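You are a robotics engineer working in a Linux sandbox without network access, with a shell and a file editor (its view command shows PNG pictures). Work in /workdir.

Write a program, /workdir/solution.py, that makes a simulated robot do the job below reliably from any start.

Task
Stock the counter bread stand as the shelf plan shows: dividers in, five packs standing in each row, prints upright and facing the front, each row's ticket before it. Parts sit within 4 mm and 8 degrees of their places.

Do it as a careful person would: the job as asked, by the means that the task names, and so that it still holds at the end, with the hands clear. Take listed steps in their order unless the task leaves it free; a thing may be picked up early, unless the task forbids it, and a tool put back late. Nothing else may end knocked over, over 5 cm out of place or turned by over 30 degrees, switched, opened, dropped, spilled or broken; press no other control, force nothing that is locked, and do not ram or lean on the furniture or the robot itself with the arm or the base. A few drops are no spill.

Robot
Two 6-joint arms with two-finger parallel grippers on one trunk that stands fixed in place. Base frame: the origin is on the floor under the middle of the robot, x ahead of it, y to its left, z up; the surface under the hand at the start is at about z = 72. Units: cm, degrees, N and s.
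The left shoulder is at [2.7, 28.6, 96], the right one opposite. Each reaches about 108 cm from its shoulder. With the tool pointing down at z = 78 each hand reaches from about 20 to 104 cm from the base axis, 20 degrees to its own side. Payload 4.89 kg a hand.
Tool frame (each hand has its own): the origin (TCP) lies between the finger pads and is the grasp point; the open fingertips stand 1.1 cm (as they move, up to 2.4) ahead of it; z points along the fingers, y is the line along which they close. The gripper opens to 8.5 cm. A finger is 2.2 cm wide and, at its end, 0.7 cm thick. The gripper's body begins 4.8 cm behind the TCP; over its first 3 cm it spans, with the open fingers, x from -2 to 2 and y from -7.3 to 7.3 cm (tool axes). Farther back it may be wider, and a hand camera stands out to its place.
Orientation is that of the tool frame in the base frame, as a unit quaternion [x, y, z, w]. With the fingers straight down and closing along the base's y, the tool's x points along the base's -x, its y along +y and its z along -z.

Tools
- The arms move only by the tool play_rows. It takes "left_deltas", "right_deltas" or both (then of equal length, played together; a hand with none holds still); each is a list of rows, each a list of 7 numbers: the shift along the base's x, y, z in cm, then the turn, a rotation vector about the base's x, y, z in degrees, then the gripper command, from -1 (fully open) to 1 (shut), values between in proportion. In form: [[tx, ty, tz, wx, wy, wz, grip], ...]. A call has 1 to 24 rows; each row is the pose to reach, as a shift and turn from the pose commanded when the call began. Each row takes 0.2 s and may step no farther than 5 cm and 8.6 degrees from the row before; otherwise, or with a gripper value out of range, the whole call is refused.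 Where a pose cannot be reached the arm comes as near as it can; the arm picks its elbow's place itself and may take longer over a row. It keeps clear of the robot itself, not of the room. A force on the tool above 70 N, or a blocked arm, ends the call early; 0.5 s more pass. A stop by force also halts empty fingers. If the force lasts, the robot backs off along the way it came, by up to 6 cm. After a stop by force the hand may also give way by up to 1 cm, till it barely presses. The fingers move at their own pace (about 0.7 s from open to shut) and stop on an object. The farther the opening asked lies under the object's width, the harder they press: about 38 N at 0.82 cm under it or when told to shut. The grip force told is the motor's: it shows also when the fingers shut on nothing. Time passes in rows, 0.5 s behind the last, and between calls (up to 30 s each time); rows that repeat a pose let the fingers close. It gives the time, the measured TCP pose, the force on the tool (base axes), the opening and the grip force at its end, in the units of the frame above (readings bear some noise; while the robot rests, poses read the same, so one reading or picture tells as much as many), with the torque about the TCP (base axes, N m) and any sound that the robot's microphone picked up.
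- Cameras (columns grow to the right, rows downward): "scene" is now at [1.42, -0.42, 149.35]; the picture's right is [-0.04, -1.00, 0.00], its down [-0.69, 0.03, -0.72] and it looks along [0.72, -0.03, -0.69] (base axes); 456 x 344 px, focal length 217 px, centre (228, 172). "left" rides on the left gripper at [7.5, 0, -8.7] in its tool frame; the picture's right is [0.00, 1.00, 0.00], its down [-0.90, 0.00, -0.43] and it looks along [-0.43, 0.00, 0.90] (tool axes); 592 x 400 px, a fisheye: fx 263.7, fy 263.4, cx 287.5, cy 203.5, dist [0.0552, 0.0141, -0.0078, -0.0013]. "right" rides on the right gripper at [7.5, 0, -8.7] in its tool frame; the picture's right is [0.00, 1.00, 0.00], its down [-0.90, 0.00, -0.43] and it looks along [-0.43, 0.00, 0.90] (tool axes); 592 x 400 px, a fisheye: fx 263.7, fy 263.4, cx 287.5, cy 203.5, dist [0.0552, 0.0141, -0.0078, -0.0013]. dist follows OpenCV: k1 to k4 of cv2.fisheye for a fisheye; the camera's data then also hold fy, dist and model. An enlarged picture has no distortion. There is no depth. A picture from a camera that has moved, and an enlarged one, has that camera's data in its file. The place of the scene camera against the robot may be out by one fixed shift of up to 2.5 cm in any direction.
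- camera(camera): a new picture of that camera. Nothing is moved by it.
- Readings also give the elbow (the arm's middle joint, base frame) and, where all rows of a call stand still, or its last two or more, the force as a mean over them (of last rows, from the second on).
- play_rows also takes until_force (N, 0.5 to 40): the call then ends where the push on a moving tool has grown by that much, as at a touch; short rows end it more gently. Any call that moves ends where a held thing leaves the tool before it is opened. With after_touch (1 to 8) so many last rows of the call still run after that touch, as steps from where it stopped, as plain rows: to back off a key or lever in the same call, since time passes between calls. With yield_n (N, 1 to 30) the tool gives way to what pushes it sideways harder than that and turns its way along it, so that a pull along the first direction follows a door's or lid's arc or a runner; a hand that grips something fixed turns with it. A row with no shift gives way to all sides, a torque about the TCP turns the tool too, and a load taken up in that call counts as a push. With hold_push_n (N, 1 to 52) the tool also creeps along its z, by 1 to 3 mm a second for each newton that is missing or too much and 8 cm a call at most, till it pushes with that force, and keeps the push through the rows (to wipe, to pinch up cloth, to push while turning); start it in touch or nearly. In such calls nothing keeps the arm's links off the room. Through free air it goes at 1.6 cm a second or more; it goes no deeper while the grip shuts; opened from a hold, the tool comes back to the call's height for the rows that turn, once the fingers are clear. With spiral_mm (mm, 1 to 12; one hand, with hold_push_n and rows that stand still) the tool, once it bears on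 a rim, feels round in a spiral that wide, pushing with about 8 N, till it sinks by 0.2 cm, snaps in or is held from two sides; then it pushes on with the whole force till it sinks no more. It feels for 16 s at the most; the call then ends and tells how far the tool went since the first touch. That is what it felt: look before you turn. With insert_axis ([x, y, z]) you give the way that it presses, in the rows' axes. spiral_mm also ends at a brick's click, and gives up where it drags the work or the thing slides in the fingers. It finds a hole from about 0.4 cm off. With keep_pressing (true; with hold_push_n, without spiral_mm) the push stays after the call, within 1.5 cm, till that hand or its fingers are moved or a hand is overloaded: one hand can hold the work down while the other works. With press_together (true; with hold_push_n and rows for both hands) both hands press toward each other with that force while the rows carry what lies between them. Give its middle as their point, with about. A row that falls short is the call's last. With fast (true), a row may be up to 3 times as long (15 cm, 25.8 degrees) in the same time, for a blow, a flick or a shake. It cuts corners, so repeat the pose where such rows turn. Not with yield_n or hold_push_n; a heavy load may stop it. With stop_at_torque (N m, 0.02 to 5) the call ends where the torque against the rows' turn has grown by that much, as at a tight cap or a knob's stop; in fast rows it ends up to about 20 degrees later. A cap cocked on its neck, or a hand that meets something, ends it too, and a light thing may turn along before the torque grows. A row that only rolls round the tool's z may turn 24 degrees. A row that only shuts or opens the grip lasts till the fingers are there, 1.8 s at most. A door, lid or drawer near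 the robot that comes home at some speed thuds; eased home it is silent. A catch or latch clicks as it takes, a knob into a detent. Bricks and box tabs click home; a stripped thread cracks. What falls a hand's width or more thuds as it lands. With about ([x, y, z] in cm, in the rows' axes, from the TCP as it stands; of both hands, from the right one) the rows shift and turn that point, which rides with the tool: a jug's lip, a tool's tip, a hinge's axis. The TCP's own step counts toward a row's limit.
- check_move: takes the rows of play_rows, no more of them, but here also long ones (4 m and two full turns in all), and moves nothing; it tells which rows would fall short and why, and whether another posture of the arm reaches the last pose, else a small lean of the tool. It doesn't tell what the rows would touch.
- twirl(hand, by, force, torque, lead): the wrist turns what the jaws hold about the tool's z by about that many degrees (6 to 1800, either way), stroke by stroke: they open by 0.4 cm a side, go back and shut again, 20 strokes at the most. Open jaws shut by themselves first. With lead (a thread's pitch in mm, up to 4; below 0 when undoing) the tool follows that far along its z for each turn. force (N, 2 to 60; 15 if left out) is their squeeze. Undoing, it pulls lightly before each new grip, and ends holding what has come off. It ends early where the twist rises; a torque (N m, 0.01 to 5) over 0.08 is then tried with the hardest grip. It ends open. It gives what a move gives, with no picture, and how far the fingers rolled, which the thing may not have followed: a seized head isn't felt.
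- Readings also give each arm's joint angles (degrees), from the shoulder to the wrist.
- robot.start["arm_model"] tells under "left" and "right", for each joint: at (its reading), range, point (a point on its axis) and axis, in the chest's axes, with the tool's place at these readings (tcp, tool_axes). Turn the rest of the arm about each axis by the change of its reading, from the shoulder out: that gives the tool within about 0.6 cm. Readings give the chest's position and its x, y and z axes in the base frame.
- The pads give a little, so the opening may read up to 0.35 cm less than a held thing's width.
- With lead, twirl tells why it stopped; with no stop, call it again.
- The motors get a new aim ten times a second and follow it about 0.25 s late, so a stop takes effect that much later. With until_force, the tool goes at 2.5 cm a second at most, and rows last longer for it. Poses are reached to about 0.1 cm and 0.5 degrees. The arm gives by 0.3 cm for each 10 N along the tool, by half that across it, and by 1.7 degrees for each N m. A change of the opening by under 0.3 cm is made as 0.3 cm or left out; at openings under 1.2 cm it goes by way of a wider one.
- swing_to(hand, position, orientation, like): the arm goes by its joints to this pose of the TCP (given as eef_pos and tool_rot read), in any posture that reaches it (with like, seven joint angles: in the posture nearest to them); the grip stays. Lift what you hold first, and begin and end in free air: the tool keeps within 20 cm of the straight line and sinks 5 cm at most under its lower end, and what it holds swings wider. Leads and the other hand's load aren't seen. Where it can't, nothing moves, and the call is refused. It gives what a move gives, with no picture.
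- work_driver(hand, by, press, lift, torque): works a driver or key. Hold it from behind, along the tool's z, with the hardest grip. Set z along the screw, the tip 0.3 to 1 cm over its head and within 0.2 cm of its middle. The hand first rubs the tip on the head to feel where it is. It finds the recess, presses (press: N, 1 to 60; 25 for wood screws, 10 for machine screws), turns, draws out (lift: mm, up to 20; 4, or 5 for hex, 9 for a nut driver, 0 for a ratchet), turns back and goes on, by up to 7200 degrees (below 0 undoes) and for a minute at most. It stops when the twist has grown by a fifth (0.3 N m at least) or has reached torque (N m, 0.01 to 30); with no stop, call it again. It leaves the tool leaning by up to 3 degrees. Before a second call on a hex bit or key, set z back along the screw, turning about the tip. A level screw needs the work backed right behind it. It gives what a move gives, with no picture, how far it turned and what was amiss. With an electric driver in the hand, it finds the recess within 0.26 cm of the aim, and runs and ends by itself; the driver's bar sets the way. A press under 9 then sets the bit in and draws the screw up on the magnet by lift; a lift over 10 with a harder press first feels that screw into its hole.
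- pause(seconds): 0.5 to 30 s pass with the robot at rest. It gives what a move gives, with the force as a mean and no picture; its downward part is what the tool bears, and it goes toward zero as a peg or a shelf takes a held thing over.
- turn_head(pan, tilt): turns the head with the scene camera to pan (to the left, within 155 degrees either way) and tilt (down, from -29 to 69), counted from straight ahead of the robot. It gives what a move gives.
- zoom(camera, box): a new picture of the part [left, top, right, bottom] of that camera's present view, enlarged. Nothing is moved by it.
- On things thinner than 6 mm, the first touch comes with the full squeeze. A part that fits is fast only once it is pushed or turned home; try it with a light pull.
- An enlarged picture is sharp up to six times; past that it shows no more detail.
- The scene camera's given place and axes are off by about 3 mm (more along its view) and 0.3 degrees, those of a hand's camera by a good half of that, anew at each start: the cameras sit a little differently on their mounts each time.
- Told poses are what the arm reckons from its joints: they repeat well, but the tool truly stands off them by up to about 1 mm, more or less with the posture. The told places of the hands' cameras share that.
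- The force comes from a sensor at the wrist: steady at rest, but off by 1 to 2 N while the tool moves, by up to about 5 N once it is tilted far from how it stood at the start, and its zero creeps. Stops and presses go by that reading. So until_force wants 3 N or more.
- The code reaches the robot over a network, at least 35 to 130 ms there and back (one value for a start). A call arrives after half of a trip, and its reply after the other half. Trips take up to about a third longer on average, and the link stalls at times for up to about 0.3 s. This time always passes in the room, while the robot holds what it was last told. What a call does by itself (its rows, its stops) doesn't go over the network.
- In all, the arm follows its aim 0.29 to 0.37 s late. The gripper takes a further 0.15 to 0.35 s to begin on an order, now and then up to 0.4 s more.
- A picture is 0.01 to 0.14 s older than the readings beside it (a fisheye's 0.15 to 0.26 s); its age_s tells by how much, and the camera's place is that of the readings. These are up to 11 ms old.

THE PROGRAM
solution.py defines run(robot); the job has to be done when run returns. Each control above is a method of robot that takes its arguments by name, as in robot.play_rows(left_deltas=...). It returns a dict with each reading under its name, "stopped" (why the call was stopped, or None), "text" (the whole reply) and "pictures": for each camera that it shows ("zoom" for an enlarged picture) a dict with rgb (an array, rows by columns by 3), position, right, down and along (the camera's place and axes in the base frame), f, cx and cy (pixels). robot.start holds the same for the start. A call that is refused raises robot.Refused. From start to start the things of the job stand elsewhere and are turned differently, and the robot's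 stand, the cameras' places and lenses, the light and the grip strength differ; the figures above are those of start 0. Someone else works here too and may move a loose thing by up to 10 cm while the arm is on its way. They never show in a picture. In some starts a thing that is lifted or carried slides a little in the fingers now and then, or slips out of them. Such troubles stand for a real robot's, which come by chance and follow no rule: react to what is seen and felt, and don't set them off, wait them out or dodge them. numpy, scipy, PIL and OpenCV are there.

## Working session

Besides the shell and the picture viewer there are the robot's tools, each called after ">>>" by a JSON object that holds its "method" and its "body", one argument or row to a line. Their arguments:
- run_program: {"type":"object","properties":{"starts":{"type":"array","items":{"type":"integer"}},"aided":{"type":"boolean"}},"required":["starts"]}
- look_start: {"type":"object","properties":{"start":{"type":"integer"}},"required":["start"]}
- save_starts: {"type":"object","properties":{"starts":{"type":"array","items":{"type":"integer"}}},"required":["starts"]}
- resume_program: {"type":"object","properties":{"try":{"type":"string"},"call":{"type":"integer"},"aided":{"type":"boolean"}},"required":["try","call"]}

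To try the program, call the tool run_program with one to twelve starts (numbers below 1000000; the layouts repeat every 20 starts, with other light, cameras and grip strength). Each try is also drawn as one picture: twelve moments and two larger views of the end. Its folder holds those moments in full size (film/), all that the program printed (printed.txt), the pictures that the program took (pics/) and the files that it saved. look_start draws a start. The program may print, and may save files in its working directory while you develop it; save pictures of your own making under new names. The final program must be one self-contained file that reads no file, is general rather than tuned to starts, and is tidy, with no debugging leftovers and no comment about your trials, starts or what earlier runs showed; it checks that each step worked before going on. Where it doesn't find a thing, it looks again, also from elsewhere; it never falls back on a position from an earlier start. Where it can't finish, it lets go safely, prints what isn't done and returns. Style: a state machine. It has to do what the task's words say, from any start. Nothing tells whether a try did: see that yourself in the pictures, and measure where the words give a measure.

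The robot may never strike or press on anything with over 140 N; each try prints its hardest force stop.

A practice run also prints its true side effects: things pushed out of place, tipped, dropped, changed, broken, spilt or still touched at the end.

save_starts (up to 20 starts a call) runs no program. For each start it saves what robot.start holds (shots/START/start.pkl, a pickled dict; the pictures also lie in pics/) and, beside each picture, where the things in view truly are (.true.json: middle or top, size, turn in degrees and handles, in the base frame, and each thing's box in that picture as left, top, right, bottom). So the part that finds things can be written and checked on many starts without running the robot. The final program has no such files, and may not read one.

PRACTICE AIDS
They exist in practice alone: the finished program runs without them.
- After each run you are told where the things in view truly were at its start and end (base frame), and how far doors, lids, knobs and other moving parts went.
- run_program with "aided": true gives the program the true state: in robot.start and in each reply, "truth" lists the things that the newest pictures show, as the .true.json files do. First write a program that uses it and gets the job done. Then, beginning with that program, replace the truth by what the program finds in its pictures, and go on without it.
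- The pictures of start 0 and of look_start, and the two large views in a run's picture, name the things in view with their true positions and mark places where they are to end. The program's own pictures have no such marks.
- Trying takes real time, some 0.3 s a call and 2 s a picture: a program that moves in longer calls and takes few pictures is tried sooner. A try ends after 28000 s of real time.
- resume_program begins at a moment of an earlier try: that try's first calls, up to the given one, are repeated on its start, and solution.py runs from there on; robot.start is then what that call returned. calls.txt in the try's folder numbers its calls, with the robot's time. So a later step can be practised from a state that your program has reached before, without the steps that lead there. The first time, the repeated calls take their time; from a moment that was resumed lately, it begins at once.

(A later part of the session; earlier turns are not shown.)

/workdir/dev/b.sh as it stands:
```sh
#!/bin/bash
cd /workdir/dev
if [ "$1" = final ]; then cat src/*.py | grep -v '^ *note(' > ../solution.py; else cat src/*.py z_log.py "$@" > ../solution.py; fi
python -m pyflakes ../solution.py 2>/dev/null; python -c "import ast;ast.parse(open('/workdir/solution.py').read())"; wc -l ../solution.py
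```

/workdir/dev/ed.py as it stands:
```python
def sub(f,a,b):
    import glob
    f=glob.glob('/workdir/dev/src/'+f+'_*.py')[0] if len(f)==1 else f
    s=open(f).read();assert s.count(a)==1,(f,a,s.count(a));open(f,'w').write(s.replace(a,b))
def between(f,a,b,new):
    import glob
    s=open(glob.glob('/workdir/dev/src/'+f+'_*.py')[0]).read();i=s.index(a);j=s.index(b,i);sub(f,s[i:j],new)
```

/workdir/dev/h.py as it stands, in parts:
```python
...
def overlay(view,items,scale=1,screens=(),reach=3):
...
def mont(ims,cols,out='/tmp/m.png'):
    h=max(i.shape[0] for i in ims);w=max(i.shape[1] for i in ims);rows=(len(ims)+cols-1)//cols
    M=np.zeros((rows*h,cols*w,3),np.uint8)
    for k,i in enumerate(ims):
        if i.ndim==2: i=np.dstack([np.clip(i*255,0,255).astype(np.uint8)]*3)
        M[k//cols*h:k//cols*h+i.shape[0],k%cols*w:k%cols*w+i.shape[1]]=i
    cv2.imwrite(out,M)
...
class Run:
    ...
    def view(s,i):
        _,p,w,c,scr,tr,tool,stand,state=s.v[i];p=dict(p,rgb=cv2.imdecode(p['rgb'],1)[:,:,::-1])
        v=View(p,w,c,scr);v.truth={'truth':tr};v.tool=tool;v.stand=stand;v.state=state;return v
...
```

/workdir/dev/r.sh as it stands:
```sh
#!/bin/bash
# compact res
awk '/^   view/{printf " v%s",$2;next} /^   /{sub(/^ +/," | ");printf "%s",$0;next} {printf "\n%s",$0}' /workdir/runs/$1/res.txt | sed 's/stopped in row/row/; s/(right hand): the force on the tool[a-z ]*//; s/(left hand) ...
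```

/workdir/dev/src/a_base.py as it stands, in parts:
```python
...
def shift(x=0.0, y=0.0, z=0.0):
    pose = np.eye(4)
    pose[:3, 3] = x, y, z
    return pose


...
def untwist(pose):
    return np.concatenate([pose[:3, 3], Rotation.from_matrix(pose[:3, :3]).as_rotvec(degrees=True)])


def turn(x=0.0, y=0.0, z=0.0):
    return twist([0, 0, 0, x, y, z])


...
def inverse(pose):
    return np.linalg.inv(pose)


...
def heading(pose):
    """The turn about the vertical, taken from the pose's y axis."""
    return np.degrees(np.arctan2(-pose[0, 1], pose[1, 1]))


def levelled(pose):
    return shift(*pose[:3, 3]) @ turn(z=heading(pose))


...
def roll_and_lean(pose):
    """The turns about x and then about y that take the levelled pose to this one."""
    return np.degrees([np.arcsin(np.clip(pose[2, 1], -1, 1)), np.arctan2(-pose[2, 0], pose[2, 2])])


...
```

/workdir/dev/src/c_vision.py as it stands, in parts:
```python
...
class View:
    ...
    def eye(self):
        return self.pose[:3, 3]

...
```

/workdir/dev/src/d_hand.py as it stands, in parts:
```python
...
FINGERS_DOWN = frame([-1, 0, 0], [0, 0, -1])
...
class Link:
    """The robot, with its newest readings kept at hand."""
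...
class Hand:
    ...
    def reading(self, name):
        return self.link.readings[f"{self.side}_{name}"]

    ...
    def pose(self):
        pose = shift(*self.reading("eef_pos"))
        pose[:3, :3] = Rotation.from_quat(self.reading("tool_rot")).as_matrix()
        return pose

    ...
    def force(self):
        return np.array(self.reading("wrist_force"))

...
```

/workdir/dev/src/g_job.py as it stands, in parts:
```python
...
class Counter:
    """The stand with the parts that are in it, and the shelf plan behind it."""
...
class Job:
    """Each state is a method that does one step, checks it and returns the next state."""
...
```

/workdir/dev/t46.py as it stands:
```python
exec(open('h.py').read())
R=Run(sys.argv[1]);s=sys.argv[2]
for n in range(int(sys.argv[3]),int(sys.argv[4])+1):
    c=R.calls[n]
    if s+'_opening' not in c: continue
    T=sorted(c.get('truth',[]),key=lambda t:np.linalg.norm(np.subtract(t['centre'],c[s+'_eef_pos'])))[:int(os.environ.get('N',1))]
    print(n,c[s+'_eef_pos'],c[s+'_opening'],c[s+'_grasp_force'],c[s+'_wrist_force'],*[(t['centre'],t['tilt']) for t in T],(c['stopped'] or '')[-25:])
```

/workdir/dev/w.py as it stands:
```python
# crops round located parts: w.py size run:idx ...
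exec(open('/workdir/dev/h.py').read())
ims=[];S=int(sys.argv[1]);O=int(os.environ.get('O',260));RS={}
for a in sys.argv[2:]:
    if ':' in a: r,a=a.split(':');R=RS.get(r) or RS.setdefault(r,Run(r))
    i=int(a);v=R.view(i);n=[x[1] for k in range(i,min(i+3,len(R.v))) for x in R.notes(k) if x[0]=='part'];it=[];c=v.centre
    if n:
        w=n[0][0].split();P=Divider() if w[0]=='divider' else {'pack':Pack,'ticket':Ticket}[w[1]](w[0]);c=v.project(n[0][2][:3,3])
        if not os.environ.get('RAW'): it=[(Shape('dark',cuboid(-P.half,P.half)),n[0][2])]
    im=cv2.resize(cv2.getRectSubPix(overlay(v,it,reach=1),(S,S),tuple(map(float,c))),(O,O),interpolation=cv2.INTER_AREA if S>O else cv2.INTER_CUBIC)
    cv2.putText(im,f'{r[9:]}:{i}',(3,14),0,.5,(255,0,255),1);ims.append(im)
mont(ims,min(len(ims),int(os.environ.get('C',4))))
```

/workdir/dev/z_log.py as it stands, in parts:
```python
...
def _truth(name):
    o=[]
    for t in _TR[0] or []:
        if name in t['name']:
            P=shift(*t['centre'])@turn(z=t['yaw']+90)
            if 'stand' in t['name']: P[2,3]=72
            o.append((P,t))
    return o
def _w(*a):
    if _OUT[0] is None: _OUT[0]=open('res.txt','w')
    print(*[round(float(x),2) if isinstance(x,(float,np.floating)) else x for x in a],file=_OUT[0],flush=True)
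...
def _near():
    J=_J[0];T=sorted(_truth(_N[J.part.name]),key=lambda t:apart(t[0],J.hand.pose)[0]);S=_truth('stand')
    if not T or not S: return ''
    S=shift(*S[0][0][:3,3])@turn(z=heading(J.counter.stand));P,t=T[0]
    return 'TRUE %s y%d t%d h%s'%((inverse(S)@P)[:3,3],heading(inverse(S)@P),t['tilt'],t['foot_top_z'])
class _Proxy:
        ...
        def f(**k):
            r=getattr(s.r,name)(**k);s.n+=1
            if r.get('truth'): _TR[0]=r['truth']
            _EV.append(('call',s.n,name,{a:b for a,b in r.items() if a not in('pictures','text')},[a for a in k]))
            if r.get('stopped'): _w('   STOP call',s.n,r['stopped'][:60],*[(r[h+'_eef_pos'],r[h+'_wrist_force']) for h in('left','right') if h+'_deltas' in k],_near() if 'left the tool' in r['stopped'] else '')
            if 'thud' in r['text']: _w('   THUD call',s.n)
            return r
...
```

```bash
cd /workdir/dev; cat v.py; cat h.py; python w.py 300 030_start43:21 27 46 22
```

```text
exec(open('/workdir/dev/h.py').read())
R=Run(sys.argv[1]);sc=float(sys.argv[2]);ims=[]
for i in map(int,sys.argv[3:]):
    v=R.view(i);it=[]
    for tag,a in R.notes(i):
        if tag=='stand': it.append((STAND,a[1]))
        if tag=='part':
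            n=a[0].split();P=Divider() if n[0]=='divider' else {'pack':Pack,'ticket':Ticket}[n[1]](n[0]);it+=[(s,a[2]) for s in P.shapes]
    im=overlay(v,it if not os.environ.get('RAW') else [],sc);cv2.putText(im,f'{i} {v.state}',(5,20),0,.6,(255,0,255),2);ims.append(im)
mont(ims,min(len(ims),int(os.environ.get('C',3))))
# dev harness
import pickle,glob,time,sys,os
for _f in sorted(glob.glob('/workdir/dev/src/*.py')): exec(compile(open(_f).read(),_f,'exec'))
note=lambda *a:None
np.set_printoptions(suppress=True,linewidth=220,precision=2)
ST=(1,3,4,8,10,11)
def wp(picture):
    pixels = cv2.GaussianBlur(picture["rgb"], (0, 0), 2).reshape(-1, 3)
    low, high = np.percentile(pixels.min(1), [75, 95])
    return np.median(pixels[(pixels.min(1) >= low) & (pixels.min(1) <= high)], axis=0)
def load(s): return pickle.load(open(f'/workdir/runs/009_start{s}/log.pkl','rb'))
def truth(p,name):
    o=[]
    for t in p['truth']:
        if name in t['name']:
            P=shift(*t['centre'])@turn(z=t['yaw']+90)
            if 'stand' in t['name']: P[2,3]=72
            if 'pack' in t['name']: P=P@turn(y=90-t['tilt'])
            o.append(P)
    return o
def overlay(view,items,scale=1,screens=(),reach=3):
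    im=np.clip(view.colour*200,0,255).astype(np.uint8)[:,:,::-1].copy()
    im=cv2.resize(im,None,fx=scale,fy=scale,interpolation=cv2.INTER_CUBIC)
    Q=lambda q:tuple(np.round(16*((q+.5)*scale-.5)).astype(int).tolist())
    for shape,pose in items:
        a,b=shape.contour(apply(inverse(pose),view.eye))
        for u,v in zip(view.project(apply(pose,a)),view.project(apply(pose,b))): cv2.line(im,Q(u),Q(v),(0,0,255),1,cv2.LINE_AA,4)
        for e in Outline(shape,pose,view,reach,screens).edges: cv2.circle(im,Q(e),14,(0,255,255),-1,cv2.LINE_AA,4)
    return im
def mont(ims,cols,out='/tmp/m.png'):
    h=max(i.shape[0] for i in ims);w=max(i.shape[1] for i in ims);rows=(len(ims)+cols-1)//cols
    M=np.zeros((rows*h,cols*w,3),np.uint8)
    for k,i in enumerate(ims):
        if i.ndim==2: i=np.dstack([np.clip(i*255,0,255).astype(np.uint8)]*3)
        M[k//cols*h:k//cols*h+i.shape[0],k%cols*w:k%cols*w+i.shape[1]]=i
    cv2.imwrite(out,M)
def err(P,T): return untwist(inverse(levelled(T))@P@inverse(T)@levelled(T))
def old(run):
    L=pickle.load(open(f'/workdir/runs/{run}/log.pkl','rb'))
    for p in L:
        if 'tcp' in p:
            T=shift(*p['tcp']);T[:3,:3]=Rotation.from_quat(p['q']).as_matrix();p['tool']=T
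    return L
def resid(v,items,k=10,screens=(),reach=5):
    im=overlay(v,[])
    for sh,P in items:
        o=Outline(sh,P,v,reach,screens)
        for e,n,r in zip(o.edges,o.normals,o.misses(P)): cv2.line(im,tuple(e.round().astype(int).tolist()),tuple((e-k*r*n).round().astype(int).tolist()),(0,0,255) if r<0 else (0,255,0))
    return im
PADSCR=[(turn(z=a),(-3,4.85,-2.3),(3,9,0.85)) for a in (0,180)]
def padcal(L,idx,side):
    w=wp(L[idx[1]]);comp=dict(L[idx[0]]);comp['rgb']=np.max([L[i]['rgb'] for i in idx],0)
    v=View(comp,w,np.eye(4));m=twist(np.mean([untwist(inverse(L[i]['hands'][side][0])@View(L[i],w,np.eye(4)).pose) for i in idx],0));v.pose=m
    v.screens=[(turn(z=a),(-3,4.85,-5),(3,9,0.85)) for a in (0,180)]+[(np.eye(4),(-1.3,-9,-2.7),(0,9,-2.3))]
    f=fit([OPEN_PADS],[v],np.eye(4),[.2,.2,.2,.2,.2,.2],reaches=(16,8,5,3))
    return w,inverse(m)@inverse(f.pose)@m
def calviews(s):
    L=load(s);C={'left':padcal(L,(6,7,8),'left'),'right':padcal(L,(12,13,14),'right'),'scene':(wp(L[4]),np.eye(4))}
    for p in L: p['view']=View(p,*C[p['cam']],gripper_boxes(*p['hands'][p['cam']]) if p['cam']!='scene' else ())
    return L
def modelfit(build,x0,sig,obs,rounds=4,reaches=(8,5,3)):
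    """obs: (view, guess, spread, screens)"""
    x=np.array(x0,float);n=len(x)
    for rd in range(rounds):
        sh=build(x);D=[build(x+0.01*e) for e in np.eye(n)]
        A=np.diag(1/np.array(sig)**2);b=(x-x0)/np.array(sig)**2;out=[];rms=[]
        for v,G,sp,scr in obs:
            f=fit(sh,[v],G,sp,scr,reaches);out.append(f);J=[];R=[];piv=levelled(G);rest=inverse(piv)@G;off=untwist(inverse(piv)@f.pose@inverse(rest))
            for k,s in enumerate(sh):
                o=Outline(s,f.pose,v,4,scr)
                if not len(o.points): continue
                d=s.ends-s.starts;t=np.clip(((o.points[:,None]-s.starts)*d).sum(2)/((d*d).sum(1)+1e-12),0,1)
                e=np.linalg.norm(s.starts+t[...,None]*d-o.points[:,None],axis=2).argmin(1);t=t[np.arange(len(e)),e][:,None]
                r=o.misses(f.pose);cols=[(o.misses(piv@twist(off+0.01*a)@rest)-r)/.01 for a in np.eye(6)]
                for dd in D:
                    o.points=dd[k].starts[e]*(1-t)+dd[k].ends[e]*t;cols.append((o.misses(f.pose)-r)/.01)
                J.append(np.column_stack(cols));R.append(r)
            if not J: continue
            J=np.vstack(J);R=np.concatenate(R);W=J.T/(1+R**2)/4;H=W@J;g=W@R;sp=np.maximum(sp,1e-3)
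            H[:6,:6]+=np.diag(sp**-2.);g[:6]+=off/sp**2;K=H[6:,:6]@np.linalg.inv(H[:6,:6])
            A+=H[6:,6:]-K@H[:6,6:];b+=g[6:]-K@g[:6];rms.append(np.median(abs(R)))
        x-=np.linalg.solve(A,b);print(rd,x,'med',np.mean(rms).round(2),'share',np.mean([f.share for f in out]).round(2))
    print('sd',np.sqrt(np.diag(np.linalg.inv(A))))
    return x,out
def scenecal(L):
    T=truth(L[6],'stand')[0];S=fit([STAND,SLOTS],[L[i]['view'] for i in (6,7,8,12,13,14)],T,[.5,.5,0,0,0,1]).pose
    V=[L[i]['view'] for i in range(1,6)]
    f=fit([STAND],V,slide(STAND,V[0],S,4).pose,[1.5,1.5,1.5,0,0,.3],reaches=(16,10,5,3))
    for i in range(6): L[i]['view'].pose=S@inverse(f.pose)@L[i]['view'].pose
    return S,f
def mosaic(L):
    ref=L[4]['view'];v=View(L[4],np.ones(3),np.eye(4));v.pose=ref.pose;v.centre=ref.centre+[450,220];v.size=np.array([1400,620])
    g=np.stack(np.meshgrid(np.arange(1400),np.arange(620)),-1);v.colour=np.zeros((620,1400,3),np.float32)
    for i in (0,1,2,5,3,4):
        u=L[i]['view'];q=(g-v.centre)/v.focal*u.focal+u.centre;ok=np.all((q>1)&(q<u.size-2),-1);v.colour[ok]=sample(u.colour,q)[ok]
    return v
class Run:
    def __init__(s,name):
        s.ev=pickle.load(open(glob.glob(f'/workdir/runs/{name}/log.pkl')[0],'rb'));s.v=[e for e in s.ev if e[0]=='view'];s.calls={e[1]:e[3] for e in s.ev if e[0]=='call'}
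    def view(s,i):
        _,p,w,c,scr,tr,tool,stand,state=s.v[i];p=dict(p,rgb=cv2.imdecode(p['rgb'],1)[:,:,::-1])
        v=View(p,w,c,scr);v.truth={'truth':tr};v.tool=tool;v.stand=stand;v.state=state;return v
    def notes(s,i):
        k=[j for j,e in enumerate(s.ev) if e is s.v[i]][0];o=[]
        for e in s.ev[k+1:]:
            if e[0]=='view': break
            if e[0]=='note': o.append(e[1:])
        return o
NAMES={'green':'soft roll pack','blue':'milk roll pack','pink':'bean roll pack'}
def packviews():
    "(tag, view, colour, true loose packs)"
    for r in ('015_start12','015_start1','015_start8','013_start7'):
        R=Run(r);first=None;done=collections.Counter()
        for i,e in enumerate(R.v):
            n=[x[1] for k in (i,i+1) if k<len(R.v) for x in R.notes(k) if x[0]=='part']
            if e[8] in('find','approach') and e[1]['f']<500 and (n and 'pack' in n[0][0] or r=='015_start1' and 90<i<97):
                v=R.view(i);c=n[0][0].split()[0] if n else 'blue';T=[t for t in truth(v.truth,NAMES[c]) if t[2,3]<76.5]
                if n and n[0][2][2,3]>76.5: continue
                if c=='pink':
                    if T: first=T[0]
                    if first is None: continue
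                    T=[shift(*(5.17*k*levelled(first)[:3,0]))@first for k in range(5)];k=min(range(5),key=lambda k:apart(T[k],n[0][2])[0]);T=T[k:]
                if T: yield (r,i,e[8]),v,c,T
```

View /tmp/m.png

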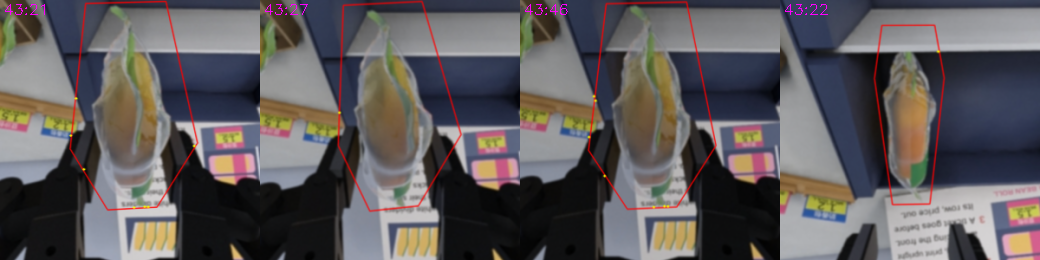

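```bash
cd /workdir/dev; cat > f.sh <<'E'
#!/bin/bash
# filtered states of one task: f.sh RUN placed [width]
./r.sh $1 | grep -E "^[a-z_]+ (divider|[a-z]+ [a-z]+) $2 call" | grep -vE '^(judge|release|choose|tick_off)|^(carry|enter|lost|back_out) [a-z ]+ [0-9]+ call [0-9]+ t [0-9.]+$' | sed -E 's/^([a-z_]+) (divider|[a-z]+ [a-z]+) [0-9]+ call ([0-9]+) t [0-9.]+/\1@\3/; s/part (divider|[a-z]+ [a-z]+)//; s/roll,lean/rl/; s/truetilt/tt/; s/array|np.float64//g; s/STOP call/STOP/g; s/stopped in //g; s/\((left|right) hand\): //g; s/the force on the tool change[d ]*//g; s/[(),]//g; s/  */ /g' | cut -c1-${3:-220}
E
chmod +x f.sh; ./f.sh 030_start40 18; echo; ./f.sh 030_start51 0; echo; ./f.sh 030_start43 0 | head -12
```

```text
find@452 v85
approach@454 | leg right 5 7.4 0.0 1
aim@456 v86 | 1.0 at [ 31.59 -20.39 2.99] rl [ 0. -0.6] yaw -28.2 
grasp@457 | seize 0 0.4 39.6 [-0.5 1.1 0.6]
align@462 v87 | stand 0.86 [77.02 -5.36 72.01] -5.1 | 0.88 at [-12.33 -3.96 14.33] rl [-0.1 0.5] yaw 0.5 
insert@464 | STOP 465 row 22 [63.48 -18.54 76.96] [0.3 0.3 0.4] | in [-0.05 0. -0.14] [0.3 0.3 0.4] 
verify@467 v88 | stand 0.91 [76.99 -5.4 72.03] -5.0 | 0.93 at [-12.25 -12.56 2.98] rl [-0.1 -0.1] yaw -0.0 
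approach@468 | leg right 0 0.63 0.0 1
aim@469 v89 | 1.0 at [-12.27 -12.53 3. ] rl [-0. 0.6] yaw -0.4 
grasp@470 | seize 0 0.4 39.6 [-0.5 1.3 0.9]
align@475 v90 | stand 0.9 [76.91 -5.49 71.99] -4.9 | 0.9 at [-12.17 -1.13 14.24] rl [ 0.1 -0. ] yaw -0.0 
enter@476 | STOP 477 row 5 the held thing left the tool; [64.66 -4.36 84.75] [-0.2 0.9 1.2] | THUD call 477
trace@477 v91 v92 v93 | 10.31 at [-12.39 -6.63 3.47] rl [ 0.4 176.1] yaw -180.0 
approach@483
give_up@483
find@483 v94
approach@485 | leg right 4 2.3 0.0 1
aim@486 v95 | 1.0 at [ 28.13 -27.07 2.99] rl [ 0. -0.] yaw -27.9 
grasp@487 | seize 0 0.4 39.4 [-1.3 1.2 0.2]
align@492 v96 | stand 0.93 [76.98 -5.4 72. ] -4.9 | 0.83 at [-12.31 -7.38 14.29] rl [0.1 0. ] yaw 0.3 
insert@494 | STOP 495 row 21 [63.56 -18.13 77.4] [0.4 1.0 0.7] | in [-0.04 -0.05 -0.01] [0.4 1. 0.7] 
verify@497 v97 | stand 0.87 [76.95 -5.38 71.99] -4.9 | 0.93 at [-12.23 -12.59 2.98] rl [ 0. -0.5] yaw -0.3 

true_up@23 v4 v5 | aim 0.03 0.94 0.94 v6 v7 | aim -0.0 0.89 0.92
find@34 v8
approach@36 | leg right 0 0.47 0.0 2
aim@37 v9 | 1.0 at [ -6.19 -41.11 3.3 ] rl [0. 0.] yaw 6.2 
grasp@38 | seize 0 0.27 18.9 [0.1 0.1 0.1]
align@43 v10 | stand 0.93 [70.84 -4.79 72.08] -1.5 | 0.63 at [ 1.85 -0.01 14.38] rl [-0.3 0.3] yaw 0.1 
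perch@45 | STOP 46 row 24 [72.29 1.51 80.34] [0.6 -0.5 0.3] | sag 0.98 [ 0.6 -0.5 0.3] 
feel_wall@49 | STOP 51 row 14 [72.53 1.48 82.09] [-1.3 1.3 -0.3] | wall -0.11 [-1.3 1.3 -0.3] | STOP 52 row 4 [72.53 1.44 82.09] [-0.7 0.9 -0.3] | wall -0.11 [-0.7 0.9 -0.3]
insert@52 | STOP 53 row 9 [72.35 1.41 81.67] [0.1 0.6 0.0] | in [-0.39 -0.05 3.09] [0.1 0.6 0. ] 
align@56 v11 | stand 0.92 [70.83 -4.77 72.07] -1.4 | 0.56 at [ 1.78 -0.04 14.47] rl [-0.3 -0.5] yaw 0.1 
perch@58 | STOP 59 row 5 [72.15 1.52 87.35] [0.4 -0.2 -0.7] | sag 7.99 [ 0.4 -0.2 -0.7] 
align@62 v12 | stand 0.92 [70.83 -4.77 72.09] -1.5 | 0.59 at [ 1.94 -0.05 14.44] rl [-0. 0.] yaw 0.3 
perch@64 | STOP 65 row 19 [72.25 1.65 81.92] [0.1 -2.1 0.8] | sag 2.56 [ 0.1 -2.1 0.8] 
feel_wall@68 | STOP 70 row 11 [72.4 1.66 82.11] [-0.6 -1.9 -0.6] | wall -0.23 [-0.6 -1.9 -0.6] | STOP 71 row 5 [72.5 1.7 82.11] [-1.0 -1.7 -1.1] | wall -0.14 [-1. -1.7 -1.1] | STOP 72 row 3 [72.5 1.69 82.11] [-1.2 -2.0 -
insert@72 | STOP 73 row 12 [72.19 1.65 80.95] [0.7 -2.4 0.9] | in [-0.52 -0.04 2.37] [ 0.7 -2.4 0.9] 
align@76 v13 | stand 0.92 [70.86 -4.76 72.07] -1.5 | 0.57 at [ 1.68 -0.06 14.47] rl [ 0.1 -0.3] yaw -0.1 
perch@78 | STOP 79 row 6 [72.19 1.35 86.58] [-2.4 -0.1 -0.9] | sag 7.22 [-2.4 -0.1 -0.9] 
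align@82 v14 | stand 0.92 [70.85 -4.73 72.07] -1.5 | 0.59 at [ 1.97 0.08 14.46] rl [-0. 0.1] yaw -0.0 
perch@84 | STOP 85 row 7 [72.05 1.56 86.35] [-2.7 0.2 -0.2] | sag 6.99 [-2.7 0.2 -0.2] 
align@88 v15 | stand 0.93 [70.84 -4.79 72.08] -1.5 | 0.68 at [ 1.97 0.05 14.41] rl [0.2 0.1] yaw 0.3 
perch@90 | STOP 91 row 21 [72.28 1.52 80.89] [-0.1 0.6 2.0] | sag 1.53 [-0.1 0.6 2. ] 
feel_wall@94 | STOP 96 row 15 [72.56 1.47 82.12] [-1.1 -0.4 -0.4] | wall -0.08 [-1.1 -0.4 -0.4] | STOP 97 row 4 [72.56 1.48 82.11] [-0.7 -0.4 -0.7] | wall -0.08 [-0.7 -0.4 -0.7]
insert@97 | in [-0.01 0.03 -0.29] [-0.7 -0.1 0. ] 
verify@101 v16 | stand 0.81 [70.81 -4.72 72.04] -1.6 | 0.95 at [1.94 6.28 4.91] rl [-0. 0.] yaw 0.2 

true_up@21 v4 v5 | aim -0.08 0.85 0.84 v6 v7 | aim -0.02 0.89 0.84
find@32 v8
approach@34 | leg right 1 1.42 0.0 2
aim@35 v9 | 1.0 at [40.55 4.36 3.3 ] rl [ 0. -0.] yaw 109.5 
grasp@36 | seize 0 0.29 36.6 [0.1 0.3 0.3]
align@41 v10 | stand 0.8 [82.17 1.34 71.98] -100.0 | 0.81 at [ 2.23 0.01 14.4 ] rl [0.4 0.3] yaw 179.8 
perch@43 | STOP 45 row 5 [88.06 -1.6 79.94] [0.3 1.1 1.3] | sag 0.51 [0.3 1.1 1.3] 
feel_wall@48 | STOP 50 row 23 [88.02 -2.33 82.28] [-0.9 1.5 0.1] | wall 0.36 [-0.9 1.5 0.1] | STOP 51 row 3 [87.93 -2.33 82.3] [0.9 1.1 0.3] | wall 0.38 [0.9 1.1 0.3]
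insert@51 | STOP 52 row 10 [88.08 -2.06 81.62] [-2.2 -2.8 2.8] | in [0.17 0.48 2.92] [-2.2 -2.8 2.8] 
align@55 v11 | stand 0.81 [82.19 1.35 71.97] -99.9 | 0.85 at [ 2.21 0.04 14.38] rl [0.3 0.2] yaw -179.6 
perch@57 | STOP 59 row 4 [88.05 -1.58 79.61] [0.5 1.3 1.4] | sag 0.18 [0.5 1.3 1.4] 
feel_wall@62 | STOP 64 row 21 [87.96 -2.3 82.33] [0.3 1.4 0.2] | wall 0.36 [0.3 1.4 0.2] | STOP 65 row 5 [87.96 -2.3 82.32] [0.7 1.3 0.1] | wall 0.36 [0.7 1.3 0.1]
```

```bash
cd /workdir/dev; RAW=1 C=6 python v.py 030_start51 0.3 10 11 12 13 14 15; cp /tmp/m.png /tmp/a.png; RAW=1 O=230 C=6 python w.py 160 030_start40:91 92 93; python - <<'E'
import cv2,numpy as np
a=cv2.imread('/tmp/a.png');b=cv2.imread('/tmp/m.png');w=max(a.shape[1],b.shape[1])
cv2.imwrite('/tmp/m.png',np.vstack([np.pad(x,((0,0),(0,w-x.shape[1]),(0,0))) for x in(a,b)]));print(a.shape,b.shape)
E
```

```text
(178, 1068, 3) (230, 690, 3)
```

View /tmp/m.png

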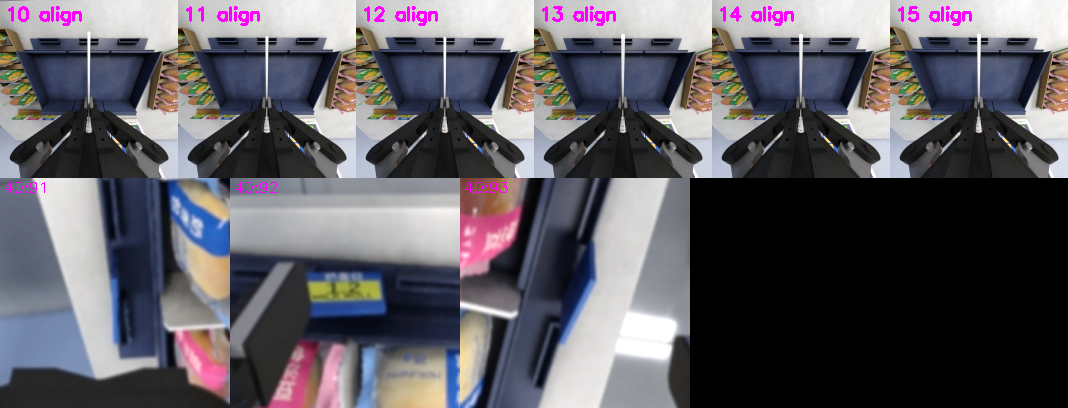

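```bash
cd /workdir/dev; sed -n '/^STAND_BOXES/,/^PLAN/p' src/b_shapes.py; grep -n -E '^(SLOT|STAND|SIDE|ROW)' -A3 src/b_shapes.py | head -50; python t46.py 030_start51 right 45 60
```

```text
STAND_BOXES = [
    ((-13.02, -19.05, 0), (13.0, 19.05, 0.78)),
    ((-9.35, -19.05, 0), (13.0, 19.05, 2.4)),
    ((-9.3, -19.05, 0), (-8.68, 19.05, 4.58)),
    ((-8.65, 18.75, 0), (13.0, 19.07, 6.75)),
    ((-8.65, -19.07, 0), (13.0, -18.75, 6.75)),
    ((11.16, -18.75, 0), (13.0, 18.75, 8.0)),
    ((12.75, -19.07, 0), (13.0, 19.07, 8.0)),
    *(((-12.72, y - 3.2, 0), (-11.6, y + 3.2, 1.83)) for y in ROW_Y),
]
SIDE_BOXES = [((-14, y - 0.5, 0), (14, y + 0.5, 8.2)) for y in (-19, 19)]
STAND = Shape("slate", *(cuboid(*box) for box in STAND_BOXES))
SLOTS = Shape("dark", *(strip(path, y - 0.24, y + 0.24) for y in SLOT_Y
                        for path in ([(9.69, 2.4), (11.16, 8.0), (12.75, 8.0)], [(-9.2, 4.5), (-8.68, 4.5)])))
PLAN_LEAN = turn(y=29.5)
123:ROW_Y = (12.6, 0.0, -12.6)
124:SLOT_Y = (6.3, -6.3)
125:STAND_BOXES = [
126-    ((-13.02, -19.05, 0), (13.0, 19.05, 0.78)),
127-    ((-9.35, -19.05, 0), (13.0, 19.05, 2.4)),
128-    ((-9.3, -19.05, 0), (-8.68, 19.05, 4.58)),
--
135:SIDE_BOXES = [((-14, y - 0.5, 0), (14, y + 0.5, 8.2)) for y in (-19, 19)]
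136:STAND = Shape("slate", *(cuboid(*box) for box in STAND_BOXES))
137:SLOTS = Shape("dark", *(strip(path, y - 0.24, y + 0.24) for y in SLOT_Y
138-                        for path in ([(9.69, 2.4), (11.16, 8.0), (12.75, 8.0)], [(-9.2, 4.5), (-8.68, 4.5)])))
139-PLAN_LEAN = turn(y=29.5)
140-PLAN_BOX = ((-1.2, -22.2, -1), (15.0, 22.2, 31.5))
45 [72.27, 1.51, 88.42] 0.27 19.1 [0.4, -0.6, -0.5] 
46 [72.29, 1.51, 80.34] 0.27 19.1 [0.6, -0.5, 0.3] far along as the tool got
47 [72.29, 1.51, 80.34] 2.49 0.0 [0.3, -0.2, 0.1] 
48 [72.22, 1.46, 79.35] 2.49 0.0 [-0.4, -0.2, 0.0] 
49 [72.22, 1.46, 79.34] 0.27 19.0 [-0.4, -0.2, 1.2] 
50 [71.96, 1.47, 82.11] 0.27 19.4 [0.0, 0.4, -0.2] 
51 [72.53, 1.48, 82.09] 0.27 18.9 [-1.3, 1.3, -0.3] far along as the tool got
52 [72.53, 1.44, 82.09] 0.27 19.6 [-0.7, 0.9, -0.3] far along as the tool got
53 [72.35, 1.41, 81.67] 0.27 19.4 [0.1, 0.6, 0.0] far along as the tool got
54 [72.34, 1.42, 89.39] 0.27 19.3 [-0.5, 0.3, -1.6] 
55 [72.34, 1.49, 92.41] 0.27 18.9 [0.2, -0.1, -0.1] 
56 [72.59, -4.85, 88.15] 0.27 19.3 [-1.3, -0.2, 1.9] 
58 [72.18, 1.41, 88.27] 0.27 18.4 [-0.7, -0.5, -0.6] 
59 [72.15, 1.52, 87.35] 0.27 18.6 [0.4, -0.2, -0.7] far along as the tool got
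60 [72.23, 1.47, 89.38] 0.27 19.5 [-0.5, -0.1, -1.2] 
```

```bash
cd /workdir/dev; for r in ../runs/0{26,27,28,29,30}_start*; do n=$(basename $r); echo -n "${n/_start/:} "; grep -E '^(perch|   sag|   wall|   in |tick_off divider|choose [a-z]+ pack)' $r/res.txt | sed '/^choose/,$d' | awk '/sag/{printf "s%s ",$2} /wall/{w=$2} /   in/{gsub(/[][]/," ");printf "w%s z%s; ",w,$4} /tick/{printf "| "}'; echo; done
```

```text
026:12 
026:14 
026:2 
026:5 
026:6 
026:7 
026:8 
026:9 
027:11 s0.52 w0.08 z-0.21; | s0.86 w0.19 z-0.17; | 
027:13 s0.34 w0.23 z-0.13; | s0.68 w0.18 z-0.19; | 
027:19 s0.61 w0.24 z-0.1; | s0.35 w0.18 z-0.14; | 
027:5 s0.25 w0.14 z-0.21; | s0.32 w0.11 z-0.15; | 
028:11 
028:13 
028:19 
028:5 
029:11 s0.31 w0.17 z-0.22; | s0.3 w0.15 z-0.2; | 
029:13 s0.43 w0.25 z-0.05; | s0.36 w0.11 z-0.11; | 
029:19 s0.47 w0.05 z-0.13; | s0.28 w0.22 z-0.12; | 
029:5 s0.32 w0.18 z2.69; s-0.02 w0.16 z-0.32; | s0.28 w0.12 z-0.17; | 
030:40 s1.03 w0.22 z-0.11; | s0.48 w0.19 z-0.1; | 
030:41 s0.29 w-0.11 z-0.28; | s0.32 w0.13 z-0.18; | 
030:42 s0.53 w0.15 z-0.16; | s0.31 w0.21 z-0.08; | 
030:43 s0.51 w0.38 z2.92; s0.18 w0.36 z-0.02; | s0.53 w0.14 z-0.04; | 
030:44 s0.86 w0.16 z-0.1; | s0.36 w0.1 z-0.12; | 
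030:45 s0.31 w0.21 z-0.1; | s0.45 w0.06 z-0.1; | 
030:46 s0.33 w0.15 z-0.14; | s0.3 w0.13 z-0.19; | 
030:47 s0.31 w0.11 z-0.23; | s0.24 w0.17 z-0.26; | 
030:48 s0.33 w0.31 z-0.12; | s0.29 w0.25 z-0.1; | 
030:49 s0.56 w0.23 z-0.19; | s0.35 w0.12 z-0.16; | 
030:50 s0.31 w0.09 z-0.21; | s0.33 w0.08 z-0.16; | 
030:51 s0.98 w-0.11 z3.09; s7.99 s2.56 w-0.14 z2.37; s7.22 s6.99 s1.53 w-0.08 z-0.29; | s0.22 w0.05 z-0.27; | 
```

```bash
cd /workdir/dev; cat > t50.py <<'E'
exec(open('/workdir/dev/h.py').read())
R=Run(sys.argv[1]);s=sys.argv[2]
for n in map(int,sys.argv[3:]):
    c=R.calls[n];P=np.eye(4);P[:3,:3]=Rotation.from_quat(c[s+'_tool_rot']).as_matrix()
    print(n,c['time_s'],c[s+'_eef_pos'],untwist(P@inverse(FINGERS_DOWN))[3:],c[s+'_wrist_force'],c[s+'_ft_torque'],c['stopped'],[ (k,v) for k,v in c.items() if 'sound' in k or 'mean' in k])
E
python t50.py 030_start51 right 46 53 59 65 73 79 85 91; python t50.py 030_start43 right 52; python t50.py 030_start50 right 47 48;  grep -c STOP ../runs/030_start*/res.txt | tr '\n' ' '; ls ../runs/030_start51/film; sed -n 57,60p ../runs/030_start51/calls.txt | cut -c1-200; ls ../runs/030_start51/pics | head -20 | tr '\n' ' '
```

```text
46 89.3 [72.29, 1.51, 80.34] [ 0.11  4.59 -1.72] [0.6, -0.5, 0.3] [0.1, 0.02, 0.03] stopped in row 24 (right hand): the force on the tool changed by as much as was asked; the commanded pose now lies on the row's line, as far along as the tool got []
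53 102.9 [72.35, 1.41, 81.67] [ 0.11 -8.95 -1.49] [0.1, 0.6, 0.0] [0.01, 0.0, 0.0] stopped in row 9 (right hand): the force on the tool changed by as much as was asked; the commanded pose now lies on the row's line, as far along as the tool got []
59 113.3 [72.15, 1.52, 87.35] [ 0.    4.81 -1.6 ] [0.4, -0.2, -0.7] [0.08, 0.03, 0.02] stopped in row 5 (right hand): the force on the tool changed by as much as was asked; the commanded pose now lies on the row's line, as far along as the tool got []
65 125.4 [72.25, 1.65, 81.92] [ 0.    4.01 -1.72] [0.1, -2.1, 0.8] [0.11, -0.1, -0.09] stopped in row 19 (right hand): the force on the tool changed by as much as was asked; the commanded pose now lies on the row's line, as far along as the tool got []
73 141.2 [72.19, 1.65, 80.95] [-0.23 -8.83 -1.38] [0.7, -2.4, 0.9] [0.0, -0.15, -0.24] stopped in row 12 (right hand): the force on the tool changed by as much as was asked; the commanded pose now lies on the row's line, as far along as the tool got []
79 152.1 [72.19, 1.35, 86.58] [ 0.11  5.04 -1.38] [-2.4, -0.1, -0.9] [0.06, 0.19, 0.02] stopped in row 6 (right hand): the force on the tool changed by as much as was asked; the commanded pose now lies on the row's line, as far along as the tool got []
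85 162.0 [72.05, 1.56, 86.35] [-0.11  4.24 -1.03] [-2.7, 0.2, -0.2] [-0.03, 0.12, 0.02] stopped in row 7 (right hand): the force on the tool changed by as much as was asked; the commanded pose now lies on the row's line, as far along as the tool got []
91 174.8 [72.28, 1.52, 80.89] [ 0.11  3.9  -1.61] [-0.1, 0.6, 2.0] [-0.07, 0.11, 0.03] stopped in row 21 (right hand): the force on the tool changed by as much as was asked; the commanded pose now lies on the row's line, as far along as the tool got []
52 101.4 [88.08, -2.06, 81.62] [ 3.86 -4.73 79.62] [-2.2, -2.8, 2.8] [0.06, 0.02, -0.02] stopped in row 10 (right hand): the force on the tool changed by as much as was asked; the commanded pose now lies on the row's line, as far along as the tool got []
47 79.6 [66.73, -53.91, 81.46] [ 0.34 -0.23  1.03] [0.1, -0.1, 0.5] [0.03, 0.02, 0.0] None [('left_mean force', [0.04, 0.27, 0.27]), ('right_mean force', [-0.11, 0.0, 0.2])]
48 82.5 [66.73, -53.79, 76.97] [-0.23 -0.11  1.03] [-0.2, -0.1, 0.4] [0.04, -0.03, 0.01] None [('left_mean force', [0.11, 0.27, 0.18]), ('right_mean force', [-0.33, -0.14, 0.12])]
../runs/030_start40/res.txt:28 ../runs/030_start41/res.txt:21 ../runs/030_start42/res.txt:26 ../runs/030_start43/res.txt:61 ../runs/030_start44/res.txt:23 ../runs/030_start45/res.txt:21 ../runs/030_start46/res.txt:20 ../runs/030_start47/res.txt:15 ../runs/030_start48/res.txt:22 ../runs/030_start49/res.txt:12 ../runs/030_start50/res.txt:22 ../runs/030_start51/res.txt:29 00_0s.png
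01_36s.png
02_84s.png
03_125s.png
04_180s.png
05_259s.png
06_407s.png
07_578s.png
08_718s.png
09_840s.png
10_1046s.png
11_1117s.png
57 109.5 s zoom
58 111.8 s play_rows
59 113.3 s play_rows
60 115.1 s play_rows
000_left.json 000_left.png 000_right.json 000_right.png 000_scene.json 000_scene.png 002_zoom.json 002_zoom.png 005_zoom.json 005_zoom.png 007_zoom.json 007_zoom.png 010_zoom.json 010_zoom.png 012_zoom.json 012_zoom.png 015_zoom.json 015_zoom.png 016_scene.json 016_scene.png 
```

```bash
cd /workdir/dev; python - <<'E'
import cv2,numpy as np
a=cv2.imread('../runs/030_start51/film/03_125s.png');print(a.shape)
cv2.imwrite('/tmp/m.png',cv2.resize(a,None,fx=900/a.shape[1],fy=900/a.shape[1],interpolation=cv2.INTER_AREA))
E
```

```text
(400, 640, 3)
```

View /tmp/m.png

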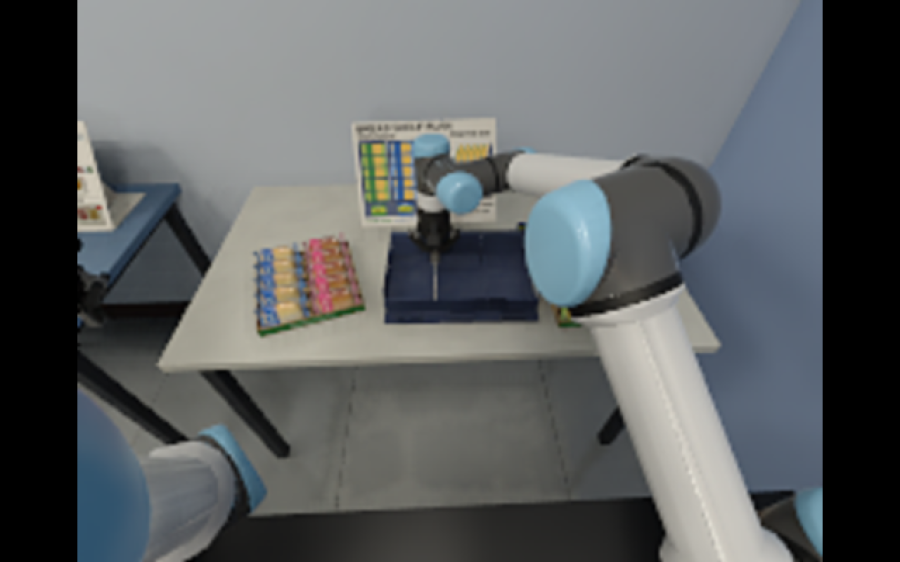

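```bash
cd /workdir/dev; cat > t51.py <<'E'
exec(open('/workdir/dev/h.py').read())
R=Run('030_start51');ims=[]
for i in range(10,16):
    v=R.view(i);im=overlay(v,[]);ims.append(cv2.resize(im[80:450,265:330],None,fx=2,fy=1.2))
mont(ims,6)
for s in range(40,52):
    R=Run(f'030_start{s}');F=np.array([e[3]['right_wrist_force'] for e in R.ev if e[0]=='call' and 'right_deltas' in e[4] and 'until_force' not in e[4]])
    print(s,F.std(0),end=';')
E
python t51.py
```

```text
40 [0.39 0.46 0.49];41 [0.36 0.35 0.5 ];42 [0.32 0.5  0.48];43 [0.46 0.49 0.6 ];44 [0.4  0.54 1.32];45 [0.38 0.39 0.61];46 [0.25 0.34 0.38];47 [0.41 0.53 0.54];48 [0.25 0.23 0.46];49 [0.34 0.54 0.44];50 [0.36 0.35 0.53];51 [0.49 0.56 0.61];
```

View /tmp/m.png

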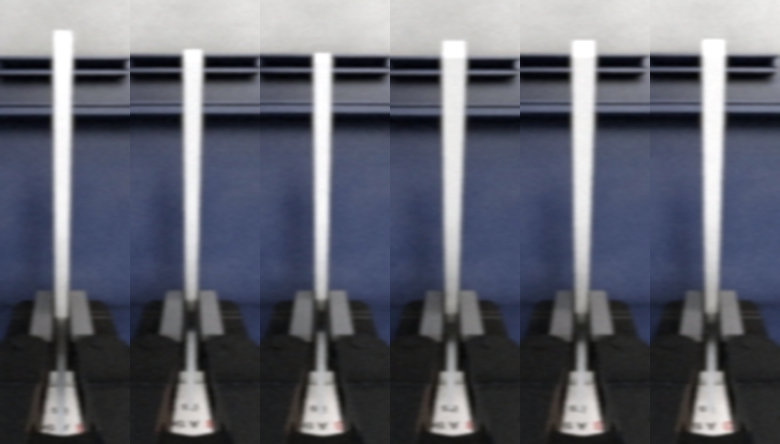

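```bash
cd /workdir/dev; PYTHONPATH=. python - <<'E'
from ed import sub
sub('e','''        return levelled(seat) @ shift(x=-3.4 * seat[0, 2])''','''        return levelled(seat) @ shift(x=-3.4 * np.sin(np.radians(roll_and_lean(seat)[1])))''')
E
cat > x7.py <<'E'

_tasks=Counter.tasks
Counter.tasks=lambda s:_tasks(s)[:2]
Job.inspect=lambda s:None
_call=Link.call
def _lcall(s,c,**k):
    r=_call(s,c,**k)
    if _J[0].state in('enter','perch','feel_wall','insert','back_out','release'):
        S=_truth('stand');S=shift(*S[0][0][:3,3])@turn(z=heading(_J[0].counter.stand)) if S else _J[0].counter.stand
        H=inverse(S)@_J[0].hand.pose@inverse(_J[0].held if _J[0].held is not None else np.eye(4))
        _w('   T',_near(),'hand',H[:3,3],round(heading(H),1),_J[0].hand.force@S[:3,:3],np.array(_J[0].hand.reading('ft_torque'))@S[:3,:3])
    return r
Link.call=_lcall
E
./b.sh x7.py; cat src/a_base.py | sed -n 1,91p
```

```text
1797 ../solution.py
"""Stocks the counter bread stand: dividers, then packs, then tickets.

Lengths are in cm and angles in degrees; a pose is a 4 x 4 matrix in the base frame.
The axes of the stand and of every part: x to its back, y to its left, z to its top.
"""
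import collections
import dataclasses
import itertools

import cv2
import numpy as np
from scipy import ndimage
from scipy.spatial.transform import Rotation

TABLE_Z = 72.0
UP = np.array([0.0, 0.0, 1.0])


# ---------------------------------------------------------------- poses

def shift(x=0.0, y=0.0, z=0.0):
    pose = np.eye(4)
    pose[:3, 3] = x, y, z
    return pose


def twist(vector):
    """The pose made of a shift (first three numbers) and a rotation vector (last three)."""
    pose = shift(*vector[:3])
    pose[:3, :3] = cv2.Rodrigues(np.radians(np.asarray(vector[3:], float)))[0]
    return pose


def untwist(pose):
    return np.concatenate([pose[:3, 3], Rotation.from_matrix(pose[:3, :3]).as_rotvec(degrees=True)])


def turn(x=0.0, y=0.0, z=0.0):
    return twist([0, 0, 0, x, y, z])


def frame(x_axis, z_axis, origin=(0, 0, 0)):
    """The pose with this z axis, and with its x axis as near to the given one as can be."""
    z_axis = unit(z_axis)
    y_axis = unit(np.cross(z_axis, x_axis))
    pose = shift(*origin)
    pose[:3, :3] = np.column_stack([np.cross(y_axis, z_axis), y_axis, z_axis])
    return pose


def unit(vector):
    vector = np.asarray(vector, float)
    return vector / np.maximum(np.linalg.norm(vector, axis=-1, keepdims=True), 1e-9)


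def inverse(pose):
    return np.linalg.inv(pose)


def apply(pose, points):
    return np.asarray(points, float) @ pose[:3, :3].T + pose[:3, 3]


def heading(pose):
    """The turn about the vertical, taken from the pose's y axis."""
    return np.degrees(np.arctan2(-pose[0, 1], pose[1, 1]))


def levelled(pose):
    return shift(*pose[:3, 3]) @ turn(z=heading(pose))


def angle_between(first, second):
    return np.degrees(np.arccos(np.clip(unit(first) @ unit(second), -1, 1)))


def roll_and_lean(pose):
    """The turns about x and then about y that take the levelled pose to this one."""
    return np.degrees([np.arcsin(np.clip(pose[2, 1], -1, 1)), np.arctan2(-pose[2, 0], pose[2, 2])])


def apart(first, second):
    """Distance and angle between two poses."""
    between = untwist(inverse(first) @ second)
    return np.linalg.norm(between[:3]), np.linalg.norm(between[3:])


def near(first, second, distance, angle):
    return bool(np.all(np.array(apart(first, second)) < (distance, angle)))
```

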